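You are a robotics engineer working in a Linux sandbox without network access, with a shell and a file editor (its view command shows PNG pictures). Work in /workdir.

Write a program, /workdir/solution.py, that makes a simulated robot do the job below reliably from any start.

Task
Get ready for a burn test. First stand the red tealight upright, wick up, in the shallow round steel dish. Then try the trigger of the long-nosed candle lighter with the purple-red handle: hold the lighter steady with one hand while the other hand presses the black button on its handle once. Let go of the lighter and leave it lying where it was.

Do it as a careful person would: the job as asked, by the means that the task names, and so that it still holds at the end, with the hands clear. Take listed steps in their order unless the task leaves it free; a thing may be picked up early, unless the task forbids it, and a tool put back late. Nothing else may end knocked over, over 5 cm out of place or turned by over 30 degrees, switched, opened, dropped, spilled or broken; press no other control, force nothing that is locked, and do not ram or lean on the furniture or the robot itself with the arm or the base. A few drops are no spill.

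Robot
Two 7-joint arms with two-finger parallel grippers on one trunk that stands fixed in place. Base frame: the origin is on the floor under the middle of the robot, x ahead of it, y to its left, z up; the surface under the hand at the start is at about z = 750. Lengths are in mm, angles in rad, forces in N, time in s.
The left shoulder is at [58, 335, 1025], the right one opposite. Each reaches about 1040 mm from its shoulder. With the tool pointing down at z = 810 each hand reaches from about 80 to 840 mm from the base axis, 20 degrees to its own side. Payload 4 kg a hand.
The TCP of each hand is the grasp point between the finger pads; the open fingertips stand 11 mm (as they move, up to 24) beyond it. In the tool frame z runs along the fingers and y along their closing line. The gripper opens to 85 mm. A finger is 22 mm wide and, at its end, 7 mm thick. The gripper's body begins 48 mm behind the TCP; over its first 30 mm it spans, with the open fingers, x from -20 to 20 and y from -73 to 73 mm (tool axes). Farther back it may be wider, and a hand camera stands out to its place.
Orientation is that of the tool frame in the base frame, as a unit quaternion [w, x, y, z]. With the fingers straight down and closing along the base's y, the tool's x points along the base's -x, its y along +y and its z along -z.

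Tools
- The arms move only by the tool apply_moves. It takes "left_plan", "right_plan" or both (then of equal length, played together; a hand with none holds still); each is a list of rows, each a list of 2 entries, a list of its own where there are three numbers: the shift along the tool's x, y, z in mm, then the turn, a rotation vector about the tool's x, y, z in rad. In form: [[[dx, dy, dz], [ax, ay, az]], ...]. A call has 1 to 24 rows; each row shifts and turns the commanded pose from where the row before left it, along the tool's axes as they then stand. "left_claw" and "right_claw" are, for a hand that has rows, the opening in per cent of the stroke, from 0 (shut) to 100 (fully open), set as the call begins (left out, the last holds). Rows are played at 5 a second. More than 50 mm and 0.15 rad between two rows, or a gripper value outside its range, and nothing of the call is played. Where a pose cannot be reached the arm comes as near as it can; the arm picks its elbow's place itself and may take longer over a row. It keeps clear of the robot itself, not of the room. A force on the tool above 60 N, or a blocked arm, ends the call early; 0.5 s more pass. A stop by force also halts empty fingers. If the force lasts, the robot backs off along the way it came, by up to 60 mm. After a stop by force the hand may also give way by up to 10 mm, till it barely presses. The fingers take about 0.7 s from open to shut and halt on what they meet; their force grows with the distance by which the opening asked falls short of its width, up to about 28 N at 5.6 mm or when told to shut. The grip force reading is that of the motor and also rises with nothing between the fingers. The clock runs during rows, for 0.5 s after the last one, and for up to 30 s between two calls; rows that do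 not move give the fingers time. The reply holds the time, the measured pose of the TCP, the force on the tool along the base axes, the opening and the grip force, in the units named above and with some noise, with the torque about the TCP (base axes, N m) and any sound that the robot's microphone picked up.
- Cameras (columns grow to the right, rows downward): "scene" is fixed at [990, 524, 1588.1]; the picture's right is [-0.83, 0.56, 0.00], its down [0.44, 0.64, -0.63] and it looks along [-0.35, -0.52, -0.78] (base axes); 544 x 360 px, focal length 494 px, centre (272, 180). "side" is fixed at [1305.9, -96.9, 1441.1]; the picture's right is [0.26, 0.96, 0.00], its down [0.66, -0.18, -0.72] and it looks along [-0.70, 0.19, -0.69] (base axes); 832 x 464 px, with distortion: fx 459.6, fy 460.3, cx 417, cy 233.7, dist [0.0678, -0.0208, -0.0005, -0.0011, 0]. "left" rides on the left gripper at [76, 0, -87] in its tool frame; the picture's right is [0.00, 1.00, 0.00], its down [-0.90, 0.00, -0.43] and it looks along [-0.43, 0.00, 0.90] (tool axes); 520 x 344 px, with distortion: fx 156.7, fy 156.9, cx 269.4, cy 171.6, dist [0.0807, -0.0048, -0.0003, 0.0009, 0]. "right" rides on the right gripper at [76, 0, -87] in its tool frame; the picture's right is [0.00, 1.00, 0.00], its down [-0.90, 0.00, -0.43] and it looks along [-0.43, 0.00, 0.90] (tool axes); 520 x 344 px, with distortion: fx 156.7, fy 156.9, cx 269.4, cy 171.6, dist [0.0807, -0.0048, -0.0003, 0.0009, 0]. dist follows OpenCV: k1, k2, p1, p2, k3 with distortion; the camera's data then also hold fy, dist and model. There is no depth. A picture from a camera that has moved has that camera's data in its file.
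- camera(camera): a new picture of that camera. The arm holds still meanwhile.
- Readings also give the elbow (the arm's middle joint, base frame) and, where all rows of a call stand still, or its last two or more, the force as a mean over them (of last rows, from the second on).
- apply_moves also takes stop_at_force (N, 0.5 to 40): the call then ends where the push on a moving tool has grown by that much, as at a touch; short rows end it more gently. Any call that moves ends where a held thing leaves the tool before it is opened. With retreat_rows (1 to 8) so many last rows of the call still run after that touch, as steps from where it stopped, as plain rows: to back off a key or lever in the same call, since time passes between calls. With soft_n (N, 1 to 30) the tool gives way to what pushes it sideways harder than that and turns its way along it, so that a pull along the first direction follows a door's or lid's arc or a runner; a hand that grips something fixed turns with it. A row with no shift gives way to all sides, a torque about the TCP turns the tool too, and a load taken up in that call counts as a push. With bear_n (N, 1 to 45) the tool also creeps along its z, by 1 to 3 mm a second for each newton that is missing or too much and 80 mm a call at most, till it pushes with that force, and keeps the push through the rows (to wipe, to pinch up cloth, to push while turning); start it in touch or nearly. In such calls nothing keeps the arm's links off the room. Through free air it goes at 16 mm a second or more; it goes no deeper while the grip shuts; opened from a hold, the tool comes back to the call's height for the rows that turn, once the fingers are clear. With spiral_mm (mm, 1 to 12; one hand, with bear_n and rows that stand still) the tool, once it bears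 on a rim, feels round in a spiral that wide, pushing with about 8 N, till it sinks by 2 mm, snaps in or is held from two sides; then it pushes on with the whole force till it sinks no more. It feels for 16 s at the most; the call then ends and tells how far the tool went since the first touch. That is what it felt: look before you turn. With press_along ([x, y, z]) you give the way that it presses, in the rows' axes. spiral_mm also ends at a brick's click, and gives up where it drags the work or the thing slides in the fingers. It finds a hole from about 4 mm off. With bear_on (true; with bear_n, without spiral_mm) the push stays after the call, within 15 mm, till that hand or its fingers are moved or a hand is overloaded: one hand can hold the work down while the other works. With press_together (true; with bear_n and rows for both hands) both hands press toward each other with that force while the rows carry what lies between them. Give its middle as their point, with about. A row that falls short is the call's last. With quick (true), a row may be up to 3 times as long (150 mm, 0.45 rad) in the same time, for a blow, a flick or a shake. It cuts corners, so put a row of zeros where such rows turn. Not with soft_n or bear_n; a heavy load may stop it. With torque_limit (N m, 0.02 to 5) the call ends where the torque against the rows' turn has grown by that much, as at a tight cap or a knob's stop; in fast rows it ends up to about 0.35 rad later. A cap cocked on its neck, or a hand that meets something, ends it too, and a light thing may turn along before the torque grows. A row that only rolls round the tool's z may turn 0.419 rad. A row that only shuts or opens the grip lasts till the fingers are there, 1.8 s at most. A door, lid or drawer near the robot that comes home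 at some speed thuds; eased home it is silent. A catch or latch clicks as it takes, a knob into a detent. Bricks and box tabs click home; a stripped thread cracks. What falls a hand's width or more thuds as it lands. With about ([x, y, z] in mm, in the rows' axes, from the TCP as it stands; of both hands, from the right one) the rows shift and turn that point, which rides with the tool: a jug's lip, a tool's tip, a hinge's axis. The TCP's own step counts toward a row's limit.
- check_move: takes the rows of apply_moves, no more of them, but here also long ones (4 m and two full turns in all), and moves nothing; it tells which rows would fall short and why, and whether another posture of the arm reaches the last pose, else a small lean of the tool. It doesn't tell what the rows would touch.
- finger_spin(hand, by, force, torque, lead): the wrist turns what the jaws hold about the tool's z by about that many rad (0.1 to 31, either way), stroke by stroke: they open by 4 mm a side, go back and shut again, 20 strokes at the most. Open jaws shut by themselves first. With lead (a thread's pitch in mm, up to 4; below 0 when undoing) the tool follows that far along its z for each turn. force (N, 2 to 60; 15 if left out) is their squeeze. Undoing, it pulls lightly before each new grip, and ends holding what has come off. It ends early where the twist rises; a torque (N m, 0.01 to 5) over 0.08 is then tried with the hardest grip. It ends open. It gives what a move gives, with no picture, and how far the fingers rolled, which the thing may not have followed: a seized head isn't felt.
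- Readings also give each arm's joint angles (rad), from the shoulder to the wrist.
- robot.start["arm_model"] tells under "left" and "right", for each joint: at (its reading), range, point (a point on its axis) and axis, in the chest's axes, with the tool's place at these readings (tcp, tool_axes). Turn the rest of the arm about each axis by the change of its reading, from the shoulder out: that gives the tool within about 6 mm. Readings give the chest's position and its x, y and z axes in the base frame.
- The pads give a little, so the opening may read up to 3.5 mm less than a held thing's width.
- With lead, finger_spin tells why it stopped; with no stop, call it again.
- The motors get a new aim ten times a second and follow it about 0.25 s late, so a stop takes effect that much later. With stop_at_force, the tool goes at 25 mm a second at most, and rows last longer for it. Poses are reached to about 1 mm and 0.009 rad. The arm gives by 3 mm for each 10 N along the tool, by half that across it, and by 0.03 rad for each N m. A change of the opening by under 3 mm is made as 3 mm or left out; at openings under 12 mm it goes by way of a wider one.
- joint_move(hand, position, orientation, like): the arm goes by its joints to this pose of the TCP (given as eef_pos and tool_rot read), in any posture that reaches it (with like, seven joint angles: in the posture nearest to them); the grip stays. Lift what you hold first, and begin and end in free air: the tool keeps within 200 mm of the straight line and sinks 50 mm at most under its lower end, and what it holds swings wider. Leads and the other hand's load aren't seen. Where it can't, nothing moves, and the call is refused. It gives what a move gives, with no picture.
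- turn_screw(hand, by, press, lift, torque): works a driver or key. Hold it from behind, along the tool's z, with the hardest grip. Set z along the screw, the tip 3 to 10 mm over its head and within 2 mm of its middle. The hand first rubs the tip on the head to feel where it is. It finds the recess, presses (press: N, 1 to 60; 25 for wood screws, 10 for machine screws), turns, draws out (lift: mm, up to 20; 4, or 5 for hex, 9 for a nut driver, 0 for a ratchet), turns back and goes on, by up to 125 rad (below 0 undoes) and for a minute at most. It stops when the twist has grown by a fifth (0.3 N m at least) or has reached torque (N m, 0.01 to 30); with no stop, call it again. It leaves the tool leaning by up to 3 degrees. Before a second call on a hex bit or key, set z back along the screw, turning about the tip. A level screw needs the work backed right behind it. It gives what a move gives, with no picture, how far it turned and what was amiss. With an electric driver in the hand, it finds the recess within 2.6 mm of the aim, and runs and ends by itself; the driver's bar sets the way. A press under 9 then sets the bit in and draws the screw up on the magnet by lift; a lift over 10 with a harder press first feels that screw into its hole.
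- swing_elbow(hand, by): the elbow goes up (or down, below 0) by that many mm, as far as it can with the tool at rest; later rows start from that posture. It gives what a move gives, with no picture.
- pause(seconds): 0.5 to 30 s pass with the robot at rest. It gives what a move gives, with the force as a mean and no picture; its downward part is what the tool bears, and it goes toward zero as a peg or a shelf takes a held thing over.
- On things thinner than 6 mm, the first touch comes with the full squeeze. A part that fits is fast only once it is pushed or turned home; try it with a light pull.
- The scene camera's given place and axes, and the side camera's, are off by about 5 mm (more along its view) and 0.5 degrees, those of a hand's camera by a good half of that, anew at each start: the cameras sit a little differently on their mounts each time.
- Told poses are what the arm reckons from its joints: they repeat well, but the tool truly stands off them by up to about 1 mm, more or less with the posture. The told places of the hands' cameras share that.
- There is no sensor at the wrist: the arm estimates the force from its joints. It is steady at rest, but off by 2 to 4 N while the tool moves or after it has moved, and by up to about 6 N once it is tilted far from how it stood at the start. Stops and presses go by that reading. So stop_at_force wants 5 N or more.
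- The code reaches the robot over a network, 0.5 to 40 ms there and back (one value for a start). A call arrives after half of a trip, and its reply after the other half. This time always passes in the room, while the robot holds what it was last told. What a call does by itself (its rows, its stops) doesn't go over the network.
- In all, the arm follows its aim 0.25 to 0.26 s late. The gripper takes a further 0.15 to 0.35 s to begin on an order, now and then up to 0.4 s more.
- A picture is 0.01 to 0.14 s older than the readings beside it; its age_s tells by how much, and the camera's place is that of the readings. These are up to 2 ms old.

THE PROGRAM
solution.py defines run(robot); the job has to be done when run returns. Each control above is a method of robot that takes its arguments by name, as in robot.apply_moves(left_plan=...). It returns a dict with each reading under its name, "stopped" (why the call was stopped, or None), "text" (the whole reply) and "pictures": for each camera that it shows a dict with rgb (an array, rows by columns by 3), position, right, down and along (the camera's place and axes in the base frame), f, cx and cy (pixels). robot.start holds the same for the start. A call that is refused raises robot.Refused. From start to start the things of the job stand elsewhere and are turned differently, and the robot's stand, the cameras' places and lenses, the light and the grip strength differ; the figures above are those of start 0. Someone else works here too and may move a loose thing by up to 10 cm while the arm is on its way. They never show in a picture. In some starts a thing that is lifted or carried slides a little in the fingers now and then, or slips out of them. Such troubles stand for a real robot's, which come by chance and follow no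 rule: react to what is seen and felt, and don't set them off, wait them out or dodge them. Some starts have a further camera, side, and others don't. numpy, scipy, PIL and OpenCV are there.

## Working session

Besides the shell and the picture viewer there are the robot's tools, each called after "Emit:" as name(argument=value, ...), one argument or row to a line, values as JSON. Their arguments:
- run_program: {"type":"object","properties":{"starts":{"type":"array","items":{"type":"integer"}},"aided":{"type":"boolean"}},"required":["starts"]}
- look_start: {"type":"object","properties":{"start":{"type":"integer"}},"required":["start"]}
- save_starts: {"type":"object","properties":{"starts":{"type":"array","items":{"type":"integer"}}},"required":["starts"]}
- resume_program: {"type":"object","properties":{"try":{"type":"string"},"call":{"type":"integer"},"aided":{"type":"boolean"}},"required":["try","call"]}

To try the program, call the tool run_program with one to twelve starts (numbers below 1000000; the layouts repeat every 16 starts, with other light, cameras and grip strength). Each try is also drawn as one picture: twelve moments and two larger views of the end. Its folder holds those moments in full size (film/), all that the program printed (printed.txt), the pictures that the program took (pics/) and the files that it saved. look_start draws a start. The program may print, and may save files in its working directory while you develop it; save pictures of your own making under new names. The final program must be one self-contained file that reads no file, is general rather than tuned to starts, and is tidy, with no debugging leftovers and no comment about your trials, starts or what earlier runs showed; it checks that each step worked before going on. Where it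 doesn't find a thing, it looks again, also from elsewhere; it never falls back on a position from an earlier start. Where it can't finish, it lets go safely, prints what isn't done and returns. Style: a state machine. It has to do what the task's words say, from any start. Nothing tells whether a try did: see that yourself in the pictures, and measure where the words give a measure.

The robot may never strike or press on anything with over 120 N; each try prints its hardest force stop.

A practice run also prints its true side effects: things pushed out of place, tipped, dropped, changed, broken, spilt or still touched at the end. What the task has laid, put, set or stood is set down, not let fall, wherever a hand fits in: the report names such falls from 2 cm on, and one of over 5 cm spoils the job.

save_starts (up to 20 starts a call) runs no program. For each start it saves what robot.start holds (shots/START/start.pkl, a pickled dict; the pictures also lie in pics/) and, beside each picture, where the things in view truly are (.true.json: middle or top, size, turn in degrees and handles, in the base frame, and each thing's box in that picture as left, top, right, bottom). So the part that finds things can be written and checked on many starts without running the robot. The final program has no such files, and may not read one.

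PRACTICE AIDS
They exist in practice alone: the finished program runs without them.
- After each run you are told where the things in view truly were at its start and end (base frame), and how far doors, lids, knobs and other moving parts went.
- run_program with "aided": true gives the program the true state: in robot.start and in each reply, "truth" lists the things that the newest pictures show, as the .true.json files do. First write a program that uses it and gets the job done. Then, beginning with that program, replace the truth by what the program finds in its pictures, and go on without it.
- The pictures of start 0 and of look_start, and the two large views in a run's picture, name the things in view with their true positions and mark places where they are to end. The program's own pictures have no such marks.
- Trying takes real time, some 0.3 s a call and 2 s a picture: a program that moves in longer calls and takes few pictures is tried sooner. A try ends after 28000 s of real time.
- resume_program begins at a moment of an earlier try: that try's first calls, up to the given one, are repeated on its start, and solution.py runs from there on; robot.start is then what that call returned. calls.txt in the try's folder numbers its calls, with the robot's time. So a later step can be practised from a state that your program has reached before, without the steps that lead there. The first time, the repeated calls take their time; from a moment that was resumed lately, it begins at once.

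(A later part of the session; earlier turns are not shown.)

View /workdir/runs/007_start11/film.png

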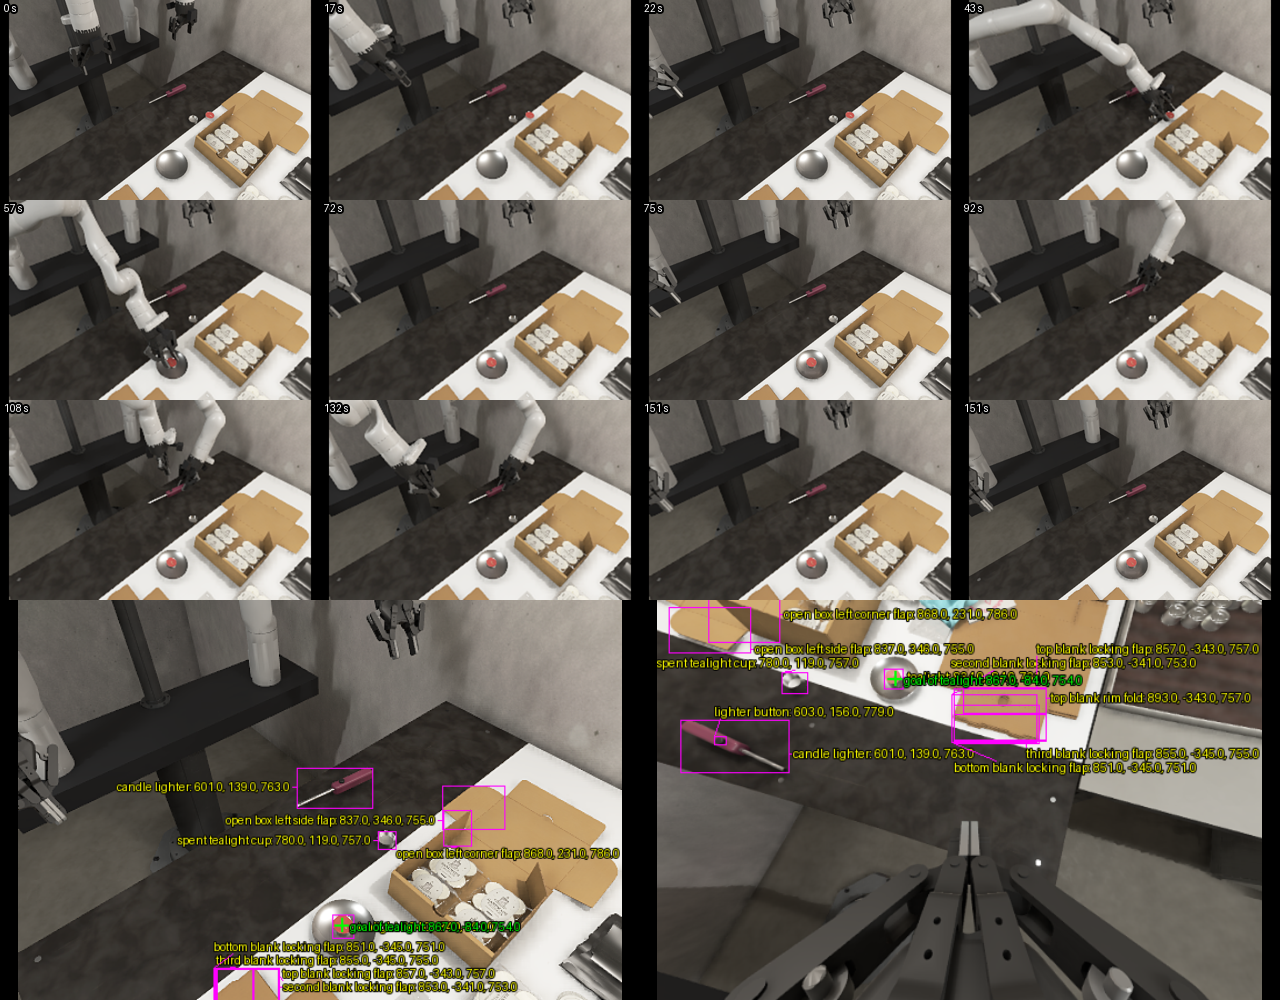

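```bash
cd /workdir && cat src/1_base.py src/4_job.py
```

```text
"""Stand the red tealight in the steel dish, then try the candle lighter's trigger once.

The program is a state machine (class Job). Below it lie three layers: the geometry of the
arms and hands, the finding of things in pictures, and the choice of hand poses.
Lengths are in mm, angles in rad and forces in N; places are in the base frame.
"""
import itertools
from collections import Counter, namedtuple
from enum import Enum

import cv2
import numpy as np
from scipy import ndimage
from scipy.optimize import least_squares
from scipy.spatial.transform import Rotation

HANDS = ("left", "right")
OTHER = {"left": "right", "right": "left"}
UP = np.array([0.0, 0.0, 1.0])

TABLE = 750.0                                   # height of the work top
AREA = ((440.0, -560.0), (1140.0, 560.0))       # the part of it that is searched
INBOARD = 660.0                                 # things are put aside no nearer than this x
WALL = 545.0                                    # the arms stay to the right of this y

TEALIGHT_WIDTH, TEALIGHT_FACE = 38.0, 14.0      # the face is the red wax, above the foot
DISH_RADIUS, DISH_RIM, DISH_FLOOR = 55.5, 14.0, 4.0
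BUTT, FRONT, NOSE = -86.0, 24.0, 119.0          # along the lighter, from its button
HANDLE_WIDTH, HANDLE_HEIGHT = 24.0, 26.0
BUTTON_RADIUS, BUTTON_TOP = 6.5, 32.0

STROKE = 85.0
TEALIGHT_GAP, HANDLE_GAP = 58.0, 48.0           # openings with which the fingers approach
TIP_CLEARANCE = 3.0                             # of gripping fingertips over the thing's foot


# ---------------------------------------------------------------- geometry

def unit(vector):
    vector = np.asarray(vector, float)
    return vector / np.linalg.norm(vector, axis=-1, keepdims=True)


def distance(a, b):
    """Distance in plan."""
    return float(np.hypot(a[0] - b[0], a[1] - b[1]))


def turn(vector):
    return Rotation.from_rotvec(vector).as_matrix()


def turn_between(a, b):
    """The rotation vector, in the axes of a, that turns a into b."""
    return Rotation.from_matrix(a.T @ b).as_rotvec()


def heading(angle):
    return np.array([np.cos(angle), np.sin(angle), 0.0])


def bearing(vector):
    return float(np.arctan2(vector[1], vector[0]))


def wrapped(angle):
    return (angle + np.pi) % (2 * np.pi) - np.pi


def lattice(*axes):
    return np.stack(np.meshgrid(*axes, indexing="ij"), -1)


def cheapest(things, cost):
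    return min(things, key=cost, default=None)


def ring(radius, height, count=16):
    angles = np.arange(count) * 2 * np.pi / count
    return np.c_[radius * np.cos(angles), radius * np.sin(angles), np.full(count, height)]


def off_segment(points, a, b):
    """Distance of points from the segment a-b."""
    along = np.clip((points - a) @ (b - a) / max((b - a) @ (b - a), 1e-9), 0, 1)
    return np.linalg.norm(points - a - along[..., None] * (b - a), axis=-1)


def stance(azimuth, lean, roll=0.0):
    """Tool axes with the fingers tipped from straight down toward an azimuth.

    Without roll the fingers close level and the hand's camera is on the upper side.
    """
    return turn(UP * azimuth) @ turn([0, np.pi - lean, 0]) @ turn(UP * (roll + np.pi))


class Pose(namedtuple("Pose", "pos rot")):
    def shifted(self, by):
        return Pose(self.pos + by, self.rot)

    def withdrawn(self, up, back=0.0):
        """Raised, and drawn back along the fingers."""
        return self.shifted(UP * up - self.rot[:, 2] * back)

    def place(self, local):
        return self.pos + local @ self.rot.T

    def local(self, points):
        return (points - self.pos) @ self.rot

    def toward(self, goal, share):
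        swing = turn(turn_between(self.rot, goal.rot) * share)
        return Pose(self.pos + (goal.pos - self.pos) * share, self.rot @ swing)

    def line_to(self, goal, step):
        """Poses on the straight way to the goal, each within one row of the one before."""
        angle = np.linalg.norm(turn_between(self.rot, goal.rot))
        count = int(np.ceil(max(np.linalg.norm(goal.pos - self.pos) / step, angle / 0.14, 1)))
        return [self.toward(goal, (k + 1) / count) for k in range(count)]


class Lighter(namedtuple("Lighter", "foot yaw")):
    """foot is the point of the table under the button; yaw points along the nose."""

    def at(self, along, height=0.0):
        return self.foot + heading(self.yaw) * along + UP * height

    def pose(self):
        return Pose(self.foot, turn(UP * self.yaw))

    def offset_from(self, other):
        return max(distance(self.at(end), other.at(end)) for end in (BUTT, FRONT))


def tip_reach(opening):
    """How far the fingertips stand beyond the TCP; they swing forward as they shut."""
    return float(np.sqrt(57.0 ** 2 - (opening / 2 - 6.5) ** 2) - 33.1)


def fingertips_at(point, azimuth, lean, roll, opening):
    """The pose that has the fingertips' lowest edge level with the point and their end over it."""
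    half = 11.0 if abs(np.cos(roll)) > 0.5 else 7.0
    edge = point - heading(azimuth) * half * max(0.0, 1 - lean / 0.7)
    from_tcp = stance(azimuth, lean) @ [-half, 0, tip_reach(opening)]
    return Pose(edge - from_tcp, stance(azimuth, lean, roll))


class Shape:
    """The hand at one opening, as boxes in the tool frame."""

    def __init__(self, opening):
        gap, tip = opening / 2, tip_reach(opening)
        wide = max(66.0, gap + 33)
        finger = [((-11, gap, tip - 38), (11, gap + 7.5, tip)),
                  ((-8, gap, tip - 38), (8, gap + 14, tip - 8)),
                  ((-14, gap - 2, tip - 56), (14, gap + 33, tip - 38)),
                  ((-20, gap * 0.7, tip - 72), (20, (gap + wide) / 2 + 19, tip - 56))]
        mirrored = [((lo[0], -hi[1], lo[2]), (hi[0], -lo[1], hi[2])) for lo, hi in finger]
        body = [((-20, -wide, -92), (20, wide, -48)),
                ((-58, -20, -122), (-20, 20, -68)),
                ((35, -15, -120), (102, 15, -80)),
                ((30, -48, -170), (92, 48, -132))]
        self.boxes = np.array(finger + mirrored + body, float)
        self.parts = [self.edges(lo, hi) for lo, hi in self.boxes]
        self.points = np.vstack(self.parts)

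    @staticmethod
    def edges(lo, hi):
        points = lattice(*[np.linspace(a, b, int((b - a) / 16) + 2) for a, b in zip(lo, hi)])
        return points[(np.isclose(points, lo) | np.isclose(points, hi)).sum(-1) >= 2]


class Body:
    """A hand and its arm at one place: the hand's boxes and a chain of balls."""

    def __init__(self, pose, shape, joints):
        self.pose, self.shape = pose, shape
        self.points = pose.place(shape.points)
        shoulder, elbow, wrist = joints[1], joints[3], joints[5]
        self.balls = np.vstack([np.linspace(pose.place(np.array([0, 0, -112.0])), wrist, 9),
                                np.linspace(wrist, elbow, 8), np.linspace(elbow, shoulder, 8)])
        self.radii = np.r_[42.0, 44.0, [48.0] * 5, 55.0, 66.0, [66.0] * 16]

    def gap_to(self, points, radii=0.0):
        """Least distance from this body to balls; below zero where they overlap."""
        local = self.pose.local(points)[:, None]
        beyond = np.maximum(self.shape.boxes[:, 0] - local, local - self.shape.boxes[:, 1])
        boxes = np.linalg.norm(np.maximum(beyond, 0), axis=2) + np.minimum(beyond.max(2), 0)
        balls = np.linalg.norm(points[:, None] - self.balls, axis=2) - self.radii
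        return float((np.minimum(boxes.min(1), balls.min(1)) - radii).min())

    def clearance(self, other, enough=-np.inf):
        """Least distance to another body; the search ends once it is under `enough`."""
        least = np.inf
        for body, points, radii in ((self, other.balls, other.radii), (other, self.balls, self.radii),
                                    (self, other.points, 0.0), (other, self.points, 0.0)):
            least = min(least, body.gap_to(points, radii))
            if least < enough:
                break
        return least

    def leftmost(self):
        return max(self.points[:, 1].max(), (self.balls[:, 1] + self.radii).max())


class Arm:
    """Kinematics of one arm, for many postures at a time."""

    EASY = np.array([0.0, 0.9, -0.2, 1.2, 0.0, 1.0, 0.0])

    def __init__(self, hand, start):
        model = start["arm_model"][hand]
        chest = np.array(start["chest axes"])
        self.at, self.limits = np.array(model["at"]), np.array(model["range"])
        self.axes = unit(np.array(model["axis"]) @ chest)
        self.points = np.array(model["point"] + [model["tcp"]]) @ chest + start["chest position"]
        self.tool = Rotation.from_matrix((np.array(model["tool_axes"]) @ chest).T).as_matrix()
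        self.shoulder = self.points[1]

    def forward(self, angles):
        """The joints' points with the TCP last, the joints' axes, and the tool's axes."""
        angles = np.atleast_2d(angles)
        rot = np.tile(np.eye(3), (len(angles), 1, 1))
        points, axes = [np.tile(self.points[0], (len(angles), 1))], []
        for j in range(7):
            axes.append(rot @ self.axes[j])
            rot = rot @ turn(np.outer(angles[:, j] - self.at[j], self.axes[j]))
            points.append(points[-1] + rot @ (self.points[j + 1] - self.points[j]))
        return np.stack(points, 1), np.stack(axes, 1), rot @ self.tool

    def inverse(self, poses):
        """Elbow-up postures for the poses: angles, joint points, and which are well in reach."""
        pos, rot = np.array([p.pos for p in poses]), np.array([p.rot for p in poses])
        angles = np.tile(self.EASY, (len(poses), 1))
        for _ in range(30):
            points, axes, tool = self.forward(angles)
            fingers = tool[:, None, :, 2]
            error = np.c_[(pos - points[:, 7]) / 300, np.cross(tool[:, :, 2], rot[:, :, 2]),
                          0.05 * (self.EASY[2] - angles[:, 2])]
            effect = np.concatenate([np.cross(axes, points[:, 7:] - points[:, :7]) / 300,
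                                     axes - fingers * (axes * fingers).sum(2, keepdims=True),
                                     np.zeros((len(poses), 7, 1))], 2)
            effect[:, 2, 6] = 0.05
            step = np.linalg.solve(effect @ effect.transpose(0, 2, 1) + 1e-3 * np.eye(7),
                                   effect @ error[:, :, None])[:, :, 0]
            angles += step * 0.3 / np.maximum(np.abs(step).max(1, keepdims=True), 0.3)
            angles = np.clip(angles, self.limits[:, 0] + 0.1, self.limits[:, 1] - 0.1)
        points, axes, tool = self.forward(angles)
        roll = np.arctan2((np.cross(tool[:, :, 0], rot[:, :, 0]) * axes[:, 6]).sum(1),
                          (tool[:, :, 0] * rot[:, :, 0]).sum(1))
        angles[:, 6] = wrapped(angles[:, 6] + roll)
        reached = ((np.linalg.norm(pos - points[:, 7], axis=1) < 1)
                   & ((tool[:, :, 2] * rot[:, :, 2]).sum(1) > 0.9999)
                   & (angles[:, 3] > 0.28) & (np.abs(angles[:, 6]) < self.limits[6, 1] - 0.3))
        return angles, points, reached

    def body(self, angles, shape):
        points, _, tools = self.forward(angles)
        return Body(Pose(points[0, 7], tools[0]), shape, points[0])

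    def sweep(self, first, last, shape):
        """The bodies along the even turn of all joints from one posture to another."""
        count = int(np.abs(np.subtract(last, first)).sum() / 0.06) + 2
        points, _, tools = self.forward(np.linspace(first, last, count))
        return [Body(Pose(p[7], tool), shape, p) for p, tool in zip(points, tools)]


# ---------------------------------------------------------------- moving

STILL = [[0.0, 0.0, 0.0], [0.0, 0.0, 0.0]]


class Setback(Exception):
    """A step did not work."""


def require(value, complaint):
    if value is None or value is False or value is np.False_:
        raise Setback(complaint)
    return value


class Rig:
    """The robot's readings, cameras and moves, in poses of the base frame."""

    def __init__(self, robot):
        self.robot, self.reading = robot, robot.start
        self.arms = {hand: Arm(hand, robot.start) for hand in HANDS}
        self.cameras = list(robot.start["pictures"])
        self.mounts = {}
        for hand in HANDS:
            shift, fit = mount_error(robot.start["pictures"][hand], self.pose(hand))
            self.mounts[hand] = shift if fit > 0.55 else np.zeros(3)

    def pose(self, hand):
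        w, x, y, z = self.reading[hand + "_tool_rot"]
        return Pose(np.array(self.reading[hand + "_eef_pos"]), Rotation.from_quat([x, y, z, w]).as_matrix())

    def opening(self, hand):
        return self.reading[hand + "_opening"]

    def angles(self, hand):
        return np.array(self.reading[hand + "_joint angles"])

    def push(self, hand):
        """How hard the hand pushes down."""
        return self.reading.get(hand + "_mean force", self.reading[hand + "_contact_force"])[2]

    def heard_click(self):
        return "click" in str(self.reading.get("heard"))

    def body(self, hand):
        return Body(self.pose(hand), Shape(self.opening(hand)), self.arms[hand].forward(self.angles(hand))[0][0])

    def look(self, camera):
        picture = self.robot.camera(camera=camera)["pictures"][camera]
        shift = self.pose(camera).rot @ self.mounts[camera] if camera in HANDS else 0.0
        return View(picture, shift, [self.body(hand) for hand in HANDS])

    def grip(self, hand, opening):
        claw = 100 * min(opening / STROKE, 1.0)
        self.reading = self.robot.apply_moves(**{hand + "_plan": [STILL], hand + "_claw": claw})

    def play(self, hand, goals, step, **options):
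        """Go straight from goal to goal, by rows of that step at most, and come to rest."""
        poses = [self.pose(hand)]
        for goal in goals:
            poses += poses[-1].line_to(goal, step)
        rows = [[a.local(b.pos).tolist(), turn_between(a.rot, b.rot).tolist()] for a, b in zip(poses, poses[1:])]
        for part in np.array_split(np.array(rows + [STILL] * 2), (len(rows) + 1) // 24 + 1):
            self.reading = self.robot.apply_moves(**{hand + "_plan": part.tolist()}, **options)
            if self.reading["stopped"]:
                return

    def move(self, hand, *goals, step=25.0):
        self.play(hand, goals, step)
        require(not self.reading["stopped"], f"the {hand} hand was stopped: {self.reading['stopped']}")
        require(np.linalg.norm(self.pose(hand).pos - goals[-1].pos) < 12, f"the {hand} hand fell short")

    def nudge(self, hand, up):
        """Shift the commanded pose up or down; against a spring it differs from the measured one."""
        self.play(hand, [self.pose(hand).withdrawn(up)], 10.0)

    def feel(self, hand, *goals, step=5.0, force=8.0):
        """Move until something is touched; gives the way that is left."""
        self.play(hand, goals, step, stop_at_force=force)
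        return float(np.linalg.norm(self.pose(hand).pos - goals[-1].pos))


# ---------------------------------------------------------------- the job

State = Enum("State", """PARK SURVEY SEARCH
                         REACH_TEALIGHT GRIP_TEALIGHT CARRY_TEALIGHT STAND_TEALIGHT CHECK_TEALIGHT
< truncated lines 355-388 >
...  state = State.PARK
        while state not in (State.DONE, State.GIVEN_UP):
            self.visits[state] += 1
            try:
                require(state is State.RECOVER or self.visits[state] <= MOST_VISITS, "tried too often")
                state = getattr(self, state.name.lower())()
            except self.troubles as trouble:
                print(f"{state.name}: {trouble}")
                self.failed += [aim for aim in [self.press or self.aim] if aim]
                state = State.RECOVER if self.visits[State.RECOVER] < MOST_SETBACKS + 3 else State.GIVEN_UP
        undone = [text for text, done in (("the tealight does not stand in the dish", self.stood),
                                          ("the lighter's button has not clicked", self.clicked),
                                          ("the lighter is not back in its place", self.lighter_is_home()))
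                  if not done]
        print("Not done: " + "; ".join(undone) if undone else "Done.")

    # What the states share

    def lighter_is_home(self):
        return self.home is None or self.lighter.offset_from(self.home) < 20

    def next_step(self):
        self.stood = self.stood and distance(self.tealight, self.dish) < 40
        if not self.stood:
            return State.REACH_TEALIGHT
        return State.DONE if self.pressed and self.lighter_is_home() else State.REACH_LIGHTER

    def planner(self, taking=None):
        """A planner for the table as it was seen, less the thing that is to be taken."""
        relief = Relief(self.views)
        if self.lighter is not None:
            butt, front, nose = (self.lighter.at(along) for along in (BUTT, FRONT, NOSE))
            relief.paint(butt, nose, 32, 0)
        if self.dish is not None:
            relief.paint(self.dish, self.dish, DISH_RADIUS + 10, DISH_RIM)
            relief.paint(self.dish, self.dish, DISH_RADIUS - 8, 0)
        if self.tealight is not None:
            relief.paint(self.tealight, self.tealight, 32, 0)
            if taking != "tealight":
                relief.paint(self.tealight, self.tealight, TEALIGHT_WIDTH / 2 + 3, 28)
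        if self.lighter is not None and taking != "lighter":
            relief.paint(front, nose, 8, 18)
            relief.paint(butt, front, 16, BUTTON_TOP)
        return Planner(self.rig.arms, relief, self.failed)

    def way_to(self, hand, goal):
        """The poses of an even swing of the joints to the goal, if that is clear."""
        arm = self.rig.arms[hand]
        bodies = arm.sweep(self.rig.angles(hand), arm.inverse([goal])[0][0], Shape(self.rig.opening(hand)))
        if self.planner().is_clear(bodies, self.rig.body(OTHER[hand])):
            return [body.pose for body in bodies[2:-1:2]] + [goal]
        return None

    def retire(self, hand):
        """Park a hand, first drawing it back as far as its swing needs."""
        for _ in range(4):
            if np.linalg.norm(self.rig.pose(hand).pos - PARKS[hand].pos) < 10:
                return
            way = self.way_to(hand, PARKS[hand]) or [self.rig.pose(hand).withdrawn(20, 35)]
            self.rig.move(hand, *way, step=40)
        require(way[-1] is PARKS[hand], f"the {hand} hand has no clear way back")

    def travel(self, hand, goal, opening):
        """Bring an empty hand to the goal, by way of its park if need be."""
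        if self.held is None:
            self.retire(OTHER[hand])
        if abs(self.rig.opening(hand) - opening) > 4:
            self.rig.grip(hand, opening)
        way = self.way_to(hand, goal)
        if way is None:
            self.retire(hand)
            way = require(self.way_to(hand, goal), f"the {hand} hand has no clear way")
        self.rig.move(hand, *way, step=40)

    def go_down(self, pose):
        """From hover() to a grip. The fingertips stay just off whatever the thing lies on."""
        left = self.rig.feel(self.aim.hand, pose.withdrawn(12, 12), pose)
        require(left < 8, "the fingers met something on their way down")
        return left + 2 if self.rig.reading["stopped"] else 0.0

    def take(self, pose, width):
        self.rig.feel(self.aim.hand, pose, step=3)
        self.rig.grip(self.aim.hand, width - 12)
        self.held = width
        self.check_hold()

    def check_hold(self):
        require(abs(self.rig.opening(self.aim.hand) - self.held + 1) < 5, "the hand does not hold the thing")

    def put_down(self, pose):
        """Lower what is held until it rests, let go of it and draw back to hover()."""
        hand = self.aim.hand
        left = self.rig.feel(hand, pose.withdrawn(-1), step=1.5, force=6)
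        self.check_hold()
        require(left < 11, "the thing came to rest too high")
        self.let_go()

    def let_go(self):
        hand = self.aim.hand
        self.rig.grip(hand, self.held + 16)
        self.held = self.press = None
        pose = self.rig.pose(hand)
        self.rig.move(hand, pose.withdrawn(20), hover(pose), step=12)

    def see_tealight(self, view):
        """Update the tealight's place from a close picture; gives how far it was off."""
        foot = self.dish[2] if distance(self.tealight, self.dish) < DISH_RADIUS else TABLE
        seen = require(sharpest(tealights_in(view, foot)), "the tealight is not where it was seen")
        offset, self.tealight = distance(seen, self.tealight), seen
        return offset

    def dish_below(self, view):
        return plainest([seen for seen in dish_in(view, self.dish) if seen.quality > 0.5])

    def see_lighter(self, view):
        """Update the lighter's place from a close picture; gives how far it was off."""
        near = lighter_near(view, self.lighter)
        seen = require(sharpest(lighters_in(view) + [near] * bool(near)), "the lighter is not where it was seen")
        offset, self.lighter = seen.offset_from(self.lighter), seen
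        return offset

    # Finding the things

    def park(self):
        for hand in sorted(HANDS, key=lambda hand: self.way_to(hand, PARKS[hand]) is None):
            self.retire(hand)
        return State.SURVEY

    def survey(self):
        self.views = [self.rig.look(camera) for camera in self.rig.cameras]
        return self.take_stock()

    def search(self):
        hand, lookout = LOOKOUTS[(self.visits[State.SEARCH] - 1) % len(LOOKOUTS)]
        self.travel(hand, lookout, STROKE)
        self.views += [self.rig.look(camera) for camera in self.rig.cameras if camera != OTHER[hand]]
        self.retire(hand)
        return self.take_stock()

    def take_stock(self):
        self.tealight = sharpest([seen for view in self.views for seen in tealights_in(view)])
        self.dish = plainest([seen for view in self.views for seen in dish_in(view)])
        lighter = sharpest([seen for view in self.views for seen in lighters_in(view)])
        self.lighter = lighter or self.lighter
        missing = [name for name, place in (("tealight", self.tealight), ("dish", self.dish), ("lighter", lighter))
                   if place is None]
        if missing:
            print("Looking for the " + " and the ".join(missing))
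            return State.SEARCH
        return self.next_step()

    # The tealight

    def reach_tealight(self):
        planner = self.planner("tealight")
        self.goal = self.dish
        self.aim = planner.tealight_grip(self.tealight, self.goal)
        if self.aim is None:                            # no one hand reaches both: hand it over by the table
            self.goal = require(planner.free_spot(), "there is no room to pass the tealight on")
            require(distance(self.goal, self.tealight) > 40, "the dish is out of reach")
            self.aim = require(planner.tealight_grip(self.tealight, self.goal), "the tealight is out of reach")
        self.travel(self.aim.hand, hover(self.aim.on_tealight(self.tealight)), TEALIGHT_GAP)
        self.views.append(self.rig.look(self.aim.hand))
        return State.GRIP_TEALIGHT if self.see_tealight(self.views[-1]) < 12 else State.REACH_TEALIGHT

    def grip_tealight(self):
        higher = self.go_down(self.aim.on_tealight(self.tealight))
        require(self.see_tealight(self.rig.look(self.aim.hand)) < 9, "the tealight is not between the fingers")
        self.take(self.aim.on_tealight(self.tealight).withdrawn(higher), TEALIGHT_WIDTH)
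        return State.CARRY_TEALIGHT

    def carry_tealight(self):
        hand, planner = self.aim.hand, self.planner("tealight")
        self.aim = require(planner.set_down(self.aim, self.goal), "this hand does not reach the tealight's goal")
        above = self.aim.on_tealight(np.r_[self.goal[:2], TABLE + CARRY_HEIGHT])
        short = above.shifted(-heading(self.aim.azimuth) * 70 * np.sin(self.aim.lean))
        start = self.rig.pose(hand).withdrawn(above.pos[2] - self.rig.pose(hand).pos[2])
        self.rig.move(hand, *planner.tealight_way(hand, start, short), step=18)
        self.check_hold()
        if self.goal is not self.dish:
            return State.STAND_TEALIGHT
        dish = self.dish_below(self.rig.look(hand))
        if dish is None:
            others = [self.rig.look(camera) for camera in self.rig.cameras if camera != hand]
            dish = require(plainest([seen for view in others for seen in dish_in(view)]), "the dish is not in sight")
            dish = dish if distance(dish, self.dish) > 25 else self.dish
        offset = distance(dish, self.dish)
        self.goal = self.dish = dish
        return State.STAND_TEALIGHT if offset < 25 else State.CARRY_TEALIGHT

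    def stand_tealight(self):
        hand, pose = self.aim.hand, self.aim.on_tealight(self.goal)
        self.rig.move(hand, pose.withdrawn(self.rig.pose(hand).pos[2] - pose.pos[2]), pose.withdrawn(22), step=15)
        if self.goal is self.dish:
            dish = self.dish_below(self.rig.look(hand))
            if dish is not None and distance(dish, self.dish) > 10:
                self.goal = self.dish = dish
                return State.CARRY_TEALIGHT
        self.put_down(pose)
        self.tealight = self.goal
        return State.CHECK_TEALIGHT if self.goal is self.dish else State.PARK

    def check_tealight(self):
        self.stood = False
        view = self.rig.look(self.aim.hand)
        self.see_tealight(view)
        dish = self.dish_below(view)
        require(distance(self.tealight, self.dish if dish is None else dish) < 15, "the tealight is not in the dish")
        self.stood = True
        return State.PARK

    # The lighter

    def reach_lighter(self):
        planner = self.planner("lighter")
        self.goal = self.home if self.pressed else None
        if not self.pressed:
            self.aim = planner.lighter_hold(self.lighter, 1.5 if self.visits[State.REACH_BUTTON] < 2 else 0.9)
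            if self.aim is None:
                self.goal = require(planner.easier_place(self.lighter), "two hands cannot get at the lighter")
        if self.goal:
            self.aim = require(planner.lighter_grip(self.lighter, self.goal), "the lighter is out of reach")
        self.travel(self.aim.hand, hover(self.aim.on_handle(self.lighter)), HANDLE_GAP)
        self.views.append(self.rig.look(self.aim.hand))
        return State.GRIP_LIGHTER if self.see_lighter(self.views[-1]) < 12 else State.REACH_LIGHTER

    def grip_lighter(self):
        higher = self.go_down(self.aim.on_handle(self.lighter))
        require(self.see_lighter(self.rig.look(self.aim.hand)) < 10, "the lighter is not between the fingers")
        self.take(self.aim.on_handle(self.lighter).withdrawn(higher), HANDLE_WIDTH)
        self.home = self.home or self.lighter
        return State.SHIFT_LIGHTER if self.goal else State.REACH_BUTTON

    def shift_lighter(self):
        lift = self.planner("lighter").lighter_lift(self.lighter, self.goal)
        way = [self.lighter.pose(), *self.lighter.pose().line_to(self.goal.pose(), 20)]
        places = [Lighter(pose.pos, bearing(pose.rot[:, 0])) for pose in way]
        self.rig.move(self.aim.hand, *[self.aim.on_handle(place).withdrawn(lift) for place in places], step=12)
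        self.put_down(self.aim.on_handle(self.goal))
        self.lighter = self.goal
        return State.PARK

    def reach_button(self):
        hand = OTHER[self.aim.hand]
        self.press = require(self.planner("lighter").button_press(hand, self.lighter, self.rig.body(self.aim.hand)),
                             "the free hand cannot get at the button")
        self.travel(hand, hover(self.press.on_button(self.lighter)), 0.0)
        seen = lighter_near(self.rig.look(hand), self.lighter)
        if seen and seen.what.offset_from(self.lighter) < 10:
            self.lighter = self.lighter._replace(foot=(self.lighter.foot + seen.what.foot) / 2)
        self.check_hold()
        return State.PRESS_BUTTON

    def press_button(self):
        """Push down by small steps until it clicks, then once more to the end of its stroke, and off."""
        hand, pose = self.press.hand, self.press.on_button(self.lighter)
        require(self.rig.feel(hand, pose.withdrawn(14, 10), pose.withdrawn(6)) < 4, "the pressing hand met something")
        self.rig.move(hand, pose.withdrawn(6))
        idle, push, sunk, loaded = self.rig.push(hand), 0.0, -6.0, []
        for step in range(1, 26):
            self.rig.nudge(hand, -PRESS_STEP)
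            push, sunk = self.rig.push(hand) - idle, pose.pos[2] - self.rig.pose(hand).pos[2]
            loaded += [sunk] * (push > 3)
            self.pressed = self.clicked = self.rig.heard_click()
            if self.clicked or push > HARDEST_PRESS or sunk > 9 or self.rig.reading["stopped"]:
                break
        if self.clicked:
            self.rig.nudge(hand, -min(3 + 0.45 * push, max(HARDEST_PRESS - push, 1)))
        elif loaded:                                    # what gave way like the button is not pressed again
            self.pressed = 2 < sunk - loaded[0] < 4.5
        self.rig.nudge(hand, PRESS_STEP * step + 22)
        self.rig.move(hand, hover(pose), step=12)
        self.retire(hand)
        require(self.pressed, "the fingertips missed the button")
        return State.RELEASE_LIGHTER

    def release_lighter(self):
        self.let_go()
        return State.PARK

    # Setbacks

    def recover(self):
        """Take a held tealight back, or set down whatever is held; then start from a new look."""
        if self.held:
            hand = self.aim.hand
            self.retire(OTHER[hand])
            if self.rig.opening(hand) > self.held - 6:
                if self.held == TEALIGHT_WIDTH and self.goal is not self.tealight:
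                    self.goal = self.tealight
                    return State.CARRY_TEALIGHT
                self.rig.feel(hand, self.rig.pose(hand).withdrawn(-150), step=3, force=6)
            self.let_go()
        state = self.park()
        return state if self.visits[State.RECOVER] < MOST_SETBACKS else State.GIVEN_UP


def run(robot):
    Job(robot).run()
```

```bash
cd /workdir && cat src/3_plan.py && cat debug.py build.sh
```

```text
# ---------------------------------------------------------------- choosing poses

PARKS = {"left": Pose(np.array([560.0, 370.0, 1020.0]), stance(-0.3, 0.65)),
         "right": Pose(np.array([560.0, -370.0, 1020.0]), stance(0.3, 0.65))}
LOOKOUTS = [(hand, Pose(np.array([x, side * y, 980.0]), stance(side * azimuth, lean)))
            for x, y, azimuth, lean in ((760, 140, -0.2, 0.7), (520, 100, -0.4, 0.15), (740, 340, 0.0, 0.6))
            for hand, side in zip(HANDS, (1, -1))]


class Aim(namedtuple("Aim", "hand azimuth lean roll along", defaults=(0.0, 0.0))):
    """How a hand stands to the place that its fingertips go to."""

    def is_like(self, other):
        return ((self.hand, self.roll, self.along) == (other.hand, other.roll, other.along)
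                and abs(wrapped(self.azimuth - other.azimuth)) < 0.4 and abs(self.lean - other.lean) < 0.15)

    def on_tealight(self, foot):
        return fingertips_at(foot + UP * TIP_CLEARANCE, self.azimuth, self.lean, self.roll, TEALIGHT_WIDTH)

    def on_handle(self, lighter):
        """Here the azimuth counts from the lighter's nose, and along from its button."""
        return fingertips_at(lighter.at(self.along, TIP_CLEARANCE + 1), self.azimuth + lighter.yaw,
                             self.lean, self.roll, HANDLE_WIDTH)

    def on_button(self, lighter):
        return fingertips_at(lighter.at(0, BUTTON_TOP), self.azimuth, self.lean, self.roll, 0.0)


Option = namedtuple("Option", "cost aim body hovering")     # hovering: the joint angles at hover()


def hover(pose):
    """From where a hand looks at its work before it goes down to it."""
    return pose.withdrawn(30, 60)


class Planner:
    """Chooses hand poses that are in easy reach and clear of things and of the other arm."""

    def __init__(self, arms, relief, failed):
        self.arms, self.relief, self.failed = arms, relief, failed
        self.parked = {hand: arms[hand].inverse([PARKS[hand]])[0][0] for hand in HANDS}

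    def is_clear(self, bodies, other):
        """Whether a hand's way keeps off the wall, what stands on the table and the other arm."""
        wall = max(WALL, bodies[0].leftmost() + 40)
        return all(body.leftmost() < wall and body.points[:, 2].min() > TABLE + BUTTON_TOP + 4
                   and self.relief.intrusion(body.points) == 0
                   and body.clearance(other, 6) >= 6 for body in bodies)

    def comes_from_park(self, option, other=None):
        """Whether the hand can swing in from its park, past the other hand (parked, if not given)."""
        hand = option.aim.hand
        other = other or self.arms[OTHER[hand]].body(self.parked[OTHER[hand]], Shape(STROKE))
        return self.is_clear(self.arms[hand].sweep(self.parked[hand], option.hovering, option.body.shape), other)

    def rated(self, wishes, opening, width):
        """The feasible ones of (cost, aim, pose), cheapest first.

        A strained arm, closeness to things and likeness to an aim that has failed add to the cost.
        """
        costs, aims, poses = zip(*wishes)
        arm = self.arms[aims[0].hand]
        angles, joints, reached = arm.inverse(poses)
        hovering, _, hovers = arm.inverse([hover(pose) for pose in poses])
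        opened, shut = Shape(opening), Shape(width)
        behind_fingers = shut.points[:, 2] < -40
        options = []
        for k in np.flatnonzero(reached & hovers & (np.abs(angles - hovering).max(1) < 1)):
            body = Body(poses[k], shut, joints[k])
            if body.leftmost() < WALL and body.points[behind_fingers, 2].min() > TABLE + 18:
                stretch = max(0.0, 0.7 - min(angles[k, 3], hovering[k, 3]))
                straight_wrist = max(0.0, 0.35 - angles[k, 5])
                closeness = self.relief.closeness(poses[k].place(opened.points))
                failures = sum(aims[k].is_like(aim) for aim in self.failed)
                cost = costs[k] + 6 * stretch ** 2 + 3 * straight_wrist ** 2 + closeness + 0.25 * failures
                options.append(Option(cost, aims[k], body, hovering[k]))
        return sorted(options, key=lambda option: option.cost)

    def best_take(self, takes, puts, kept):
        """The aim that takes a thing best, if it must be put down with kept(aim) unchanged."""
        put_costs = {kept(put.aim): put.cost for put in reversed(puts)}
        takes = [take for take in takes if kept(take.aim) in put_costs]
        takes.sort(key=lambda take: take.cost + put_costs[kept(take.aim)])
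        return next((take.aim for take in takes[:40] if self.comes_from_park(take)), None)

    # The tealight

    def tealight_options(self, hand, foot, leans):
        outward = bearing(foot - self.arms[hand].shoulder)
        wishes = []
        for lean, aside in itertools.product(leans, np.linspace(-1.5, 1.5, 13)):
            aim = Aim(hand, outward + aside, lean)
            wishes.append((0.5 * lean ** 2 + 0.05 * aside ** 2, aim, aim.on_tealight(foot)))
        return self.rated(wishes, TEALIGHT_GAP, TEALIGHT_GAP)

    def tealight_grip(self, tealight, goal):
        """The aim with which one hand can take the tealight and then stand it at the goal."""
        takes, puts = ([option for hand in HANDS for option in self.tealight_options(hand, foot, np.linspace(0, 1, 11))]
                       for foot in (tealight, goal))
        return self.best_take(takes, puts, lambda aim: (aim.hand, aim.lean))

    def set_down(self, grip, goal):
        """The aim at the goal; with the lean of the grip, the tealight stays upright."""
        best = cheapest(self.tealight_options(grip.hand, goal, [grip.lean]),
                        lambda put: put.cost + 0.03 * abs(put.aim.azimuth - grip.azimuth))
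        return best and best.aim

    def free_spot(self):
        """A bare place of the table that is in easy reach of both hands."""
        spots = lattice(INBOARD + np.arange(20, 200, 20), np.arange(-200, 201, 20), [TABLE]).reshape(-1, 3)
        around = np.vstack([ring(radius, 0.0) for radius in (10, 25, 40, 55)])
        return cheapest([spot for spot in spots if self.relief.intrusion(spot + around) == 0],
                        lambda spot: max(distance(spot, arm.shoulder) for arm in self.arms.values()))

    def tealight_way(self, hand, start, end):
        """The corners of a low way round what is tall; or else of one over it."""
        points = Shape(TEALIGHT_WIDTH + 14).points
        for limit in np.arange(max(start.pos[0], end.pos[0], INBOARD), INBOARD - 1, -30):
            corners = [start, *[pose.shifted([min(0, limit - pose.pos[0]), 0, 0]) for pose in (start, end)], end]
            way = [pose for a, b in zip(corners, corners[1:]) for pose in a.line_to(b, 15)]
            if (all(self.relief.intrusion(pose.place(points), 4) == 0 for pose in way)
                    and self.arms[hand].inverse(way)[2].all()):
                return corners
        return [start.withdrawn(50), end.withdrawn(50)]

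    # The lighter

    def handle_options(self, hand, lighter, alongs):
        """Grips across the handle; the hand leans only along it, so that the pads lie flat."""
        wishes = []
        for along, azimuth, lean, roll in itertools.product(alongs, (0.0, np.pi), np.linspace(0, 0.96, 9), (0.0, np.pi)):
            if lean > 0 or roll == 0:
                aim = Aim(hand, azimuth, lean, roll, along)
                cost = abs(along - alongs[0]) / 300 + 0.4 * lean ** 2 + 0.5 * lean * np.sin(roll / 2)
                wishes.append((cost, aim, aim.on_handle(lighter)))
        return self.rated(wishes, HANDLE_GAP, HANDLE_WIDTH)

    def press_options(self, hand, lighter):
        outward = bearing(lighter.foot - self.arms[hand].shoulder)
        wishes = []
        for lean, aside, roll in itertools.product(np.linspace(0, 0.9, 7), np.radians(np.arange(-180, 180, 20)),
                                                   np.arange(4) * np.pi / 2):
            if (lean > 0 or roll == 0) and (lean < 0.5 or abs(np.sin(roll)) < 0.5):
                aim = Aim(hand, outward + aside, lean, roll)
                wishes.append((lean ** 2 + 0.5 * lean * np.sin(roll / 2), aim, aim.on_button(lighter)))
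        return self.rated(wishes, 0.0, 0.0)

    def can_press(self, press, holder, margin):
        return press.body.clearance(holder, margin) >= margin and self.comes_from_park(press, holder)

    def lighter_hold(self, lighter, dearest):
        """The hold on the handle that leaves the other hand the best way to the button."""
        pairs = [(hold, press) for hand in HANDS
                 for hold, press in itertools.product(self.handle_options(hand, lighter, (-68.0, -52.0)),
                                                      self.press_options(OTHER[hand], lighter))
                 if hold.cost + press.cost < dearest]
        pairs.sort(key=lambda pair: pair[0].cost + pair[1].cost)
        return next((hold.aim for hold, press in pairs
                     if self.can_press(press, hold.body, 14) and self.comes_from_park(hold)), None)

    def button_press(self, hand, lighter, holder):
        options = self.press_options(hand, lighter)
        return next((press.aim for margin in (12, 6) for press in options
                     if self.can_press(press, holder, margin)), None)

    def lighter_grip(self, lighter, goal):
        """The aim with which one hand can take the lighter and lay it at the goal."""
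        takes, puts = ([option for hand in HANDS for option in self.handle_options(hand, place, (-25.0, -50.0, -5.0))]
                       for place in (lighter, goal))
        return self.best_take(takes, puts, lambda aim: aim)

    def lighter_lift(self, lighter, goal):
        """The least lift with which the lighter passes over all that stands on its way."""
        underside = lattice(np.arange(BUTT - 15, NOSE + 20, 10), (-25, -10, 10, 25), [0]).reshape(-1, 3)
        way = [lighter.pose(), *lighter.pose().line_to(goal.pose(), 10)]
        return 6 + max(self.relief.intrusion(pose.place(underside)) for pose in way)

    def easier_place(self, lighter):
        """A near place for the lighter where both hands can get at it."""
        middle, places = (BUTT + FRONT) / 2, []
        room = lattice(np.arange(BUTT - 30, NOSE + 30, 10), np.arange(-40, 41, 10), [0]).reshape(-1, 3)
        for dx, dy, swing in itertools.product(range(-160, 81, 40), range(-120, 121, 40), np.arange(-6, 7) * 0.3):
            yaw = wrapped(lighter.yaw + swing)
            place = Lighter(lighter.at(middle) + [dx, dy, 0] - heading(yaw) * middle, yaw)
            if (abs(yaw) < 1.6 and min(place.at(BUTT)[0], place.foot[0]) > INBOARD
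                    and self.relief.intrusion(place.pose().place(room)) == 0):
                awkward = max(0, place.foot[0] - 720) / 100 + max(0, abs(yaw) - 1.3)
                lift = self.lighter_lift(lighter, place)
                places.append((awkward + np.hypot(dx, dy) / 400 + abs(swing) / 4 + lift / 50, place))
        places.sort(key=lambda place: place[0])
        return next((place for _, place in places[:40]
                     if self.lighter_grip(lighter, place) and self.lighter_hold(place, 1.0)), None)


# ---- practice only: log states, moves and errors against the truth
import time as _time
_log=open('log.txt','w')
def _w(*a): print(*a,file=_log,flush=True)
np.set_printoptions(precision=2,suppress=True,linewidth=200)
_T={}
class _Spy:
    def __init__(s,r): s.r=r; s.start=r.start; s.Refused=r.Refused; s.note(r.start)
    def note(s,x):
        for t in x.get('truth') or []: _T[t['name']]=t
    def apply_moves(s,**k):
        x=s.r.apply_moves(**k); s.note(x); h='left' if 'left_plan' in k else 'right'
        _w('   mv %.1f'%x['t'],h[0],len(k[h+'_plan']),{a:b for a,b in k.items() if 'plan' not in a},x[h+'_eef_pos'],'F',x.get(h+'_mean force',x[h+'_contact_force']),'op',x[h+'_opening'],'q',np.array(x[h+'_joint angles']),x['stopped'] or '',x.get('heard') or '',('btn',_T['lighter button'].get('now')) if _T.get('lighter button',{}).get('now') else '')
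        return x
    def camera(s,**k):
        x=s.r.camera(**k); s.note(x); _w('   cam',k['camera']); return x
def _errs(j):
    o=''
    if j.tealight is not None and 'tealight' in _T: o+=' T%s'%(j.tealight[:2]-_T['tealight']['centre'][:2])
    if j.dish is not None and 'burn dish' in _T: o+=' D%s'%(j.dish[:2]-_T['burn dish']['top'][:2])
    if j.lighter is not None and 'lighter button' in _T and 'candle lighter' in _T: o+=' L%s %.1f'%(j.lighter.foot[:2]-_T['lighter button']['centre'][:2],np.degrees(wrapped(j.lighter.yaw-np.radians(_T['candle lighter']['yaw']))))
    return o or ' T%s D%s L%s'%(j.tealight,j.dish,j.lighter and np.r_[j.lighter.foot[:2],np.degrees(j.lighter.yaw)])
def _wrap(name):
    f=getattr(Job,name)
    def g(j):
        _w(name.upper()); _S[0]=name; t=_time.process_time()
        try: r=f(j)
        except Exception as e: _w('  !! ',repr(e),_errs(j)); raise
        _w('  => %s %.1fs'%(r.name,_time.process_time()-t),_errs(j),(j.aim.hand,np.array(j.aim[1:])) if name.startswith(('reach','carry')) else '',(j.press.hand,np.array(j.press[1:])) if name=='reach_button' else '',j.goal if name=='reach_lighter' else '')
        return r
    setattr(Job,name,g)
for _s in State:
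    if hasattr(Job,_s.name.lower()): _wrap(_s.name.lower())
_M=[];_S=[None]
_look=Rig.look
def _look2(rig,camera):
    v=_look(rig,camera);j=_J[0]
    _M.append(dict(camera=camera,state=_S[0],reading={k:x for k,x in rig.reading.items() if k not in('pictures','truth')},mounts=rig.mounts,tealight=j.tealight,dish=j.dish,lighter=j.lighter and tuple(j.lighter),truth=dict(_T)))
    return v
Rig.look=_look2
_J=[]
def run(robot):
    import pickle
    _J.append(Job(_Spy(robot)))
    try: _J[0].run()
    finally: pickle.dump(({k:x for k,x in robot.start.items() if k not in('pictures',)},_M),open('looks.pkl','wb'))
#!/bin/sh
cd /workdir
if [ "$1" = debug ]; then cat src/*.py debug.py > solution.py; else cat src/*.py > solution.py; fi
python3 -m py_compile solution.py && wc -l solution.py
```

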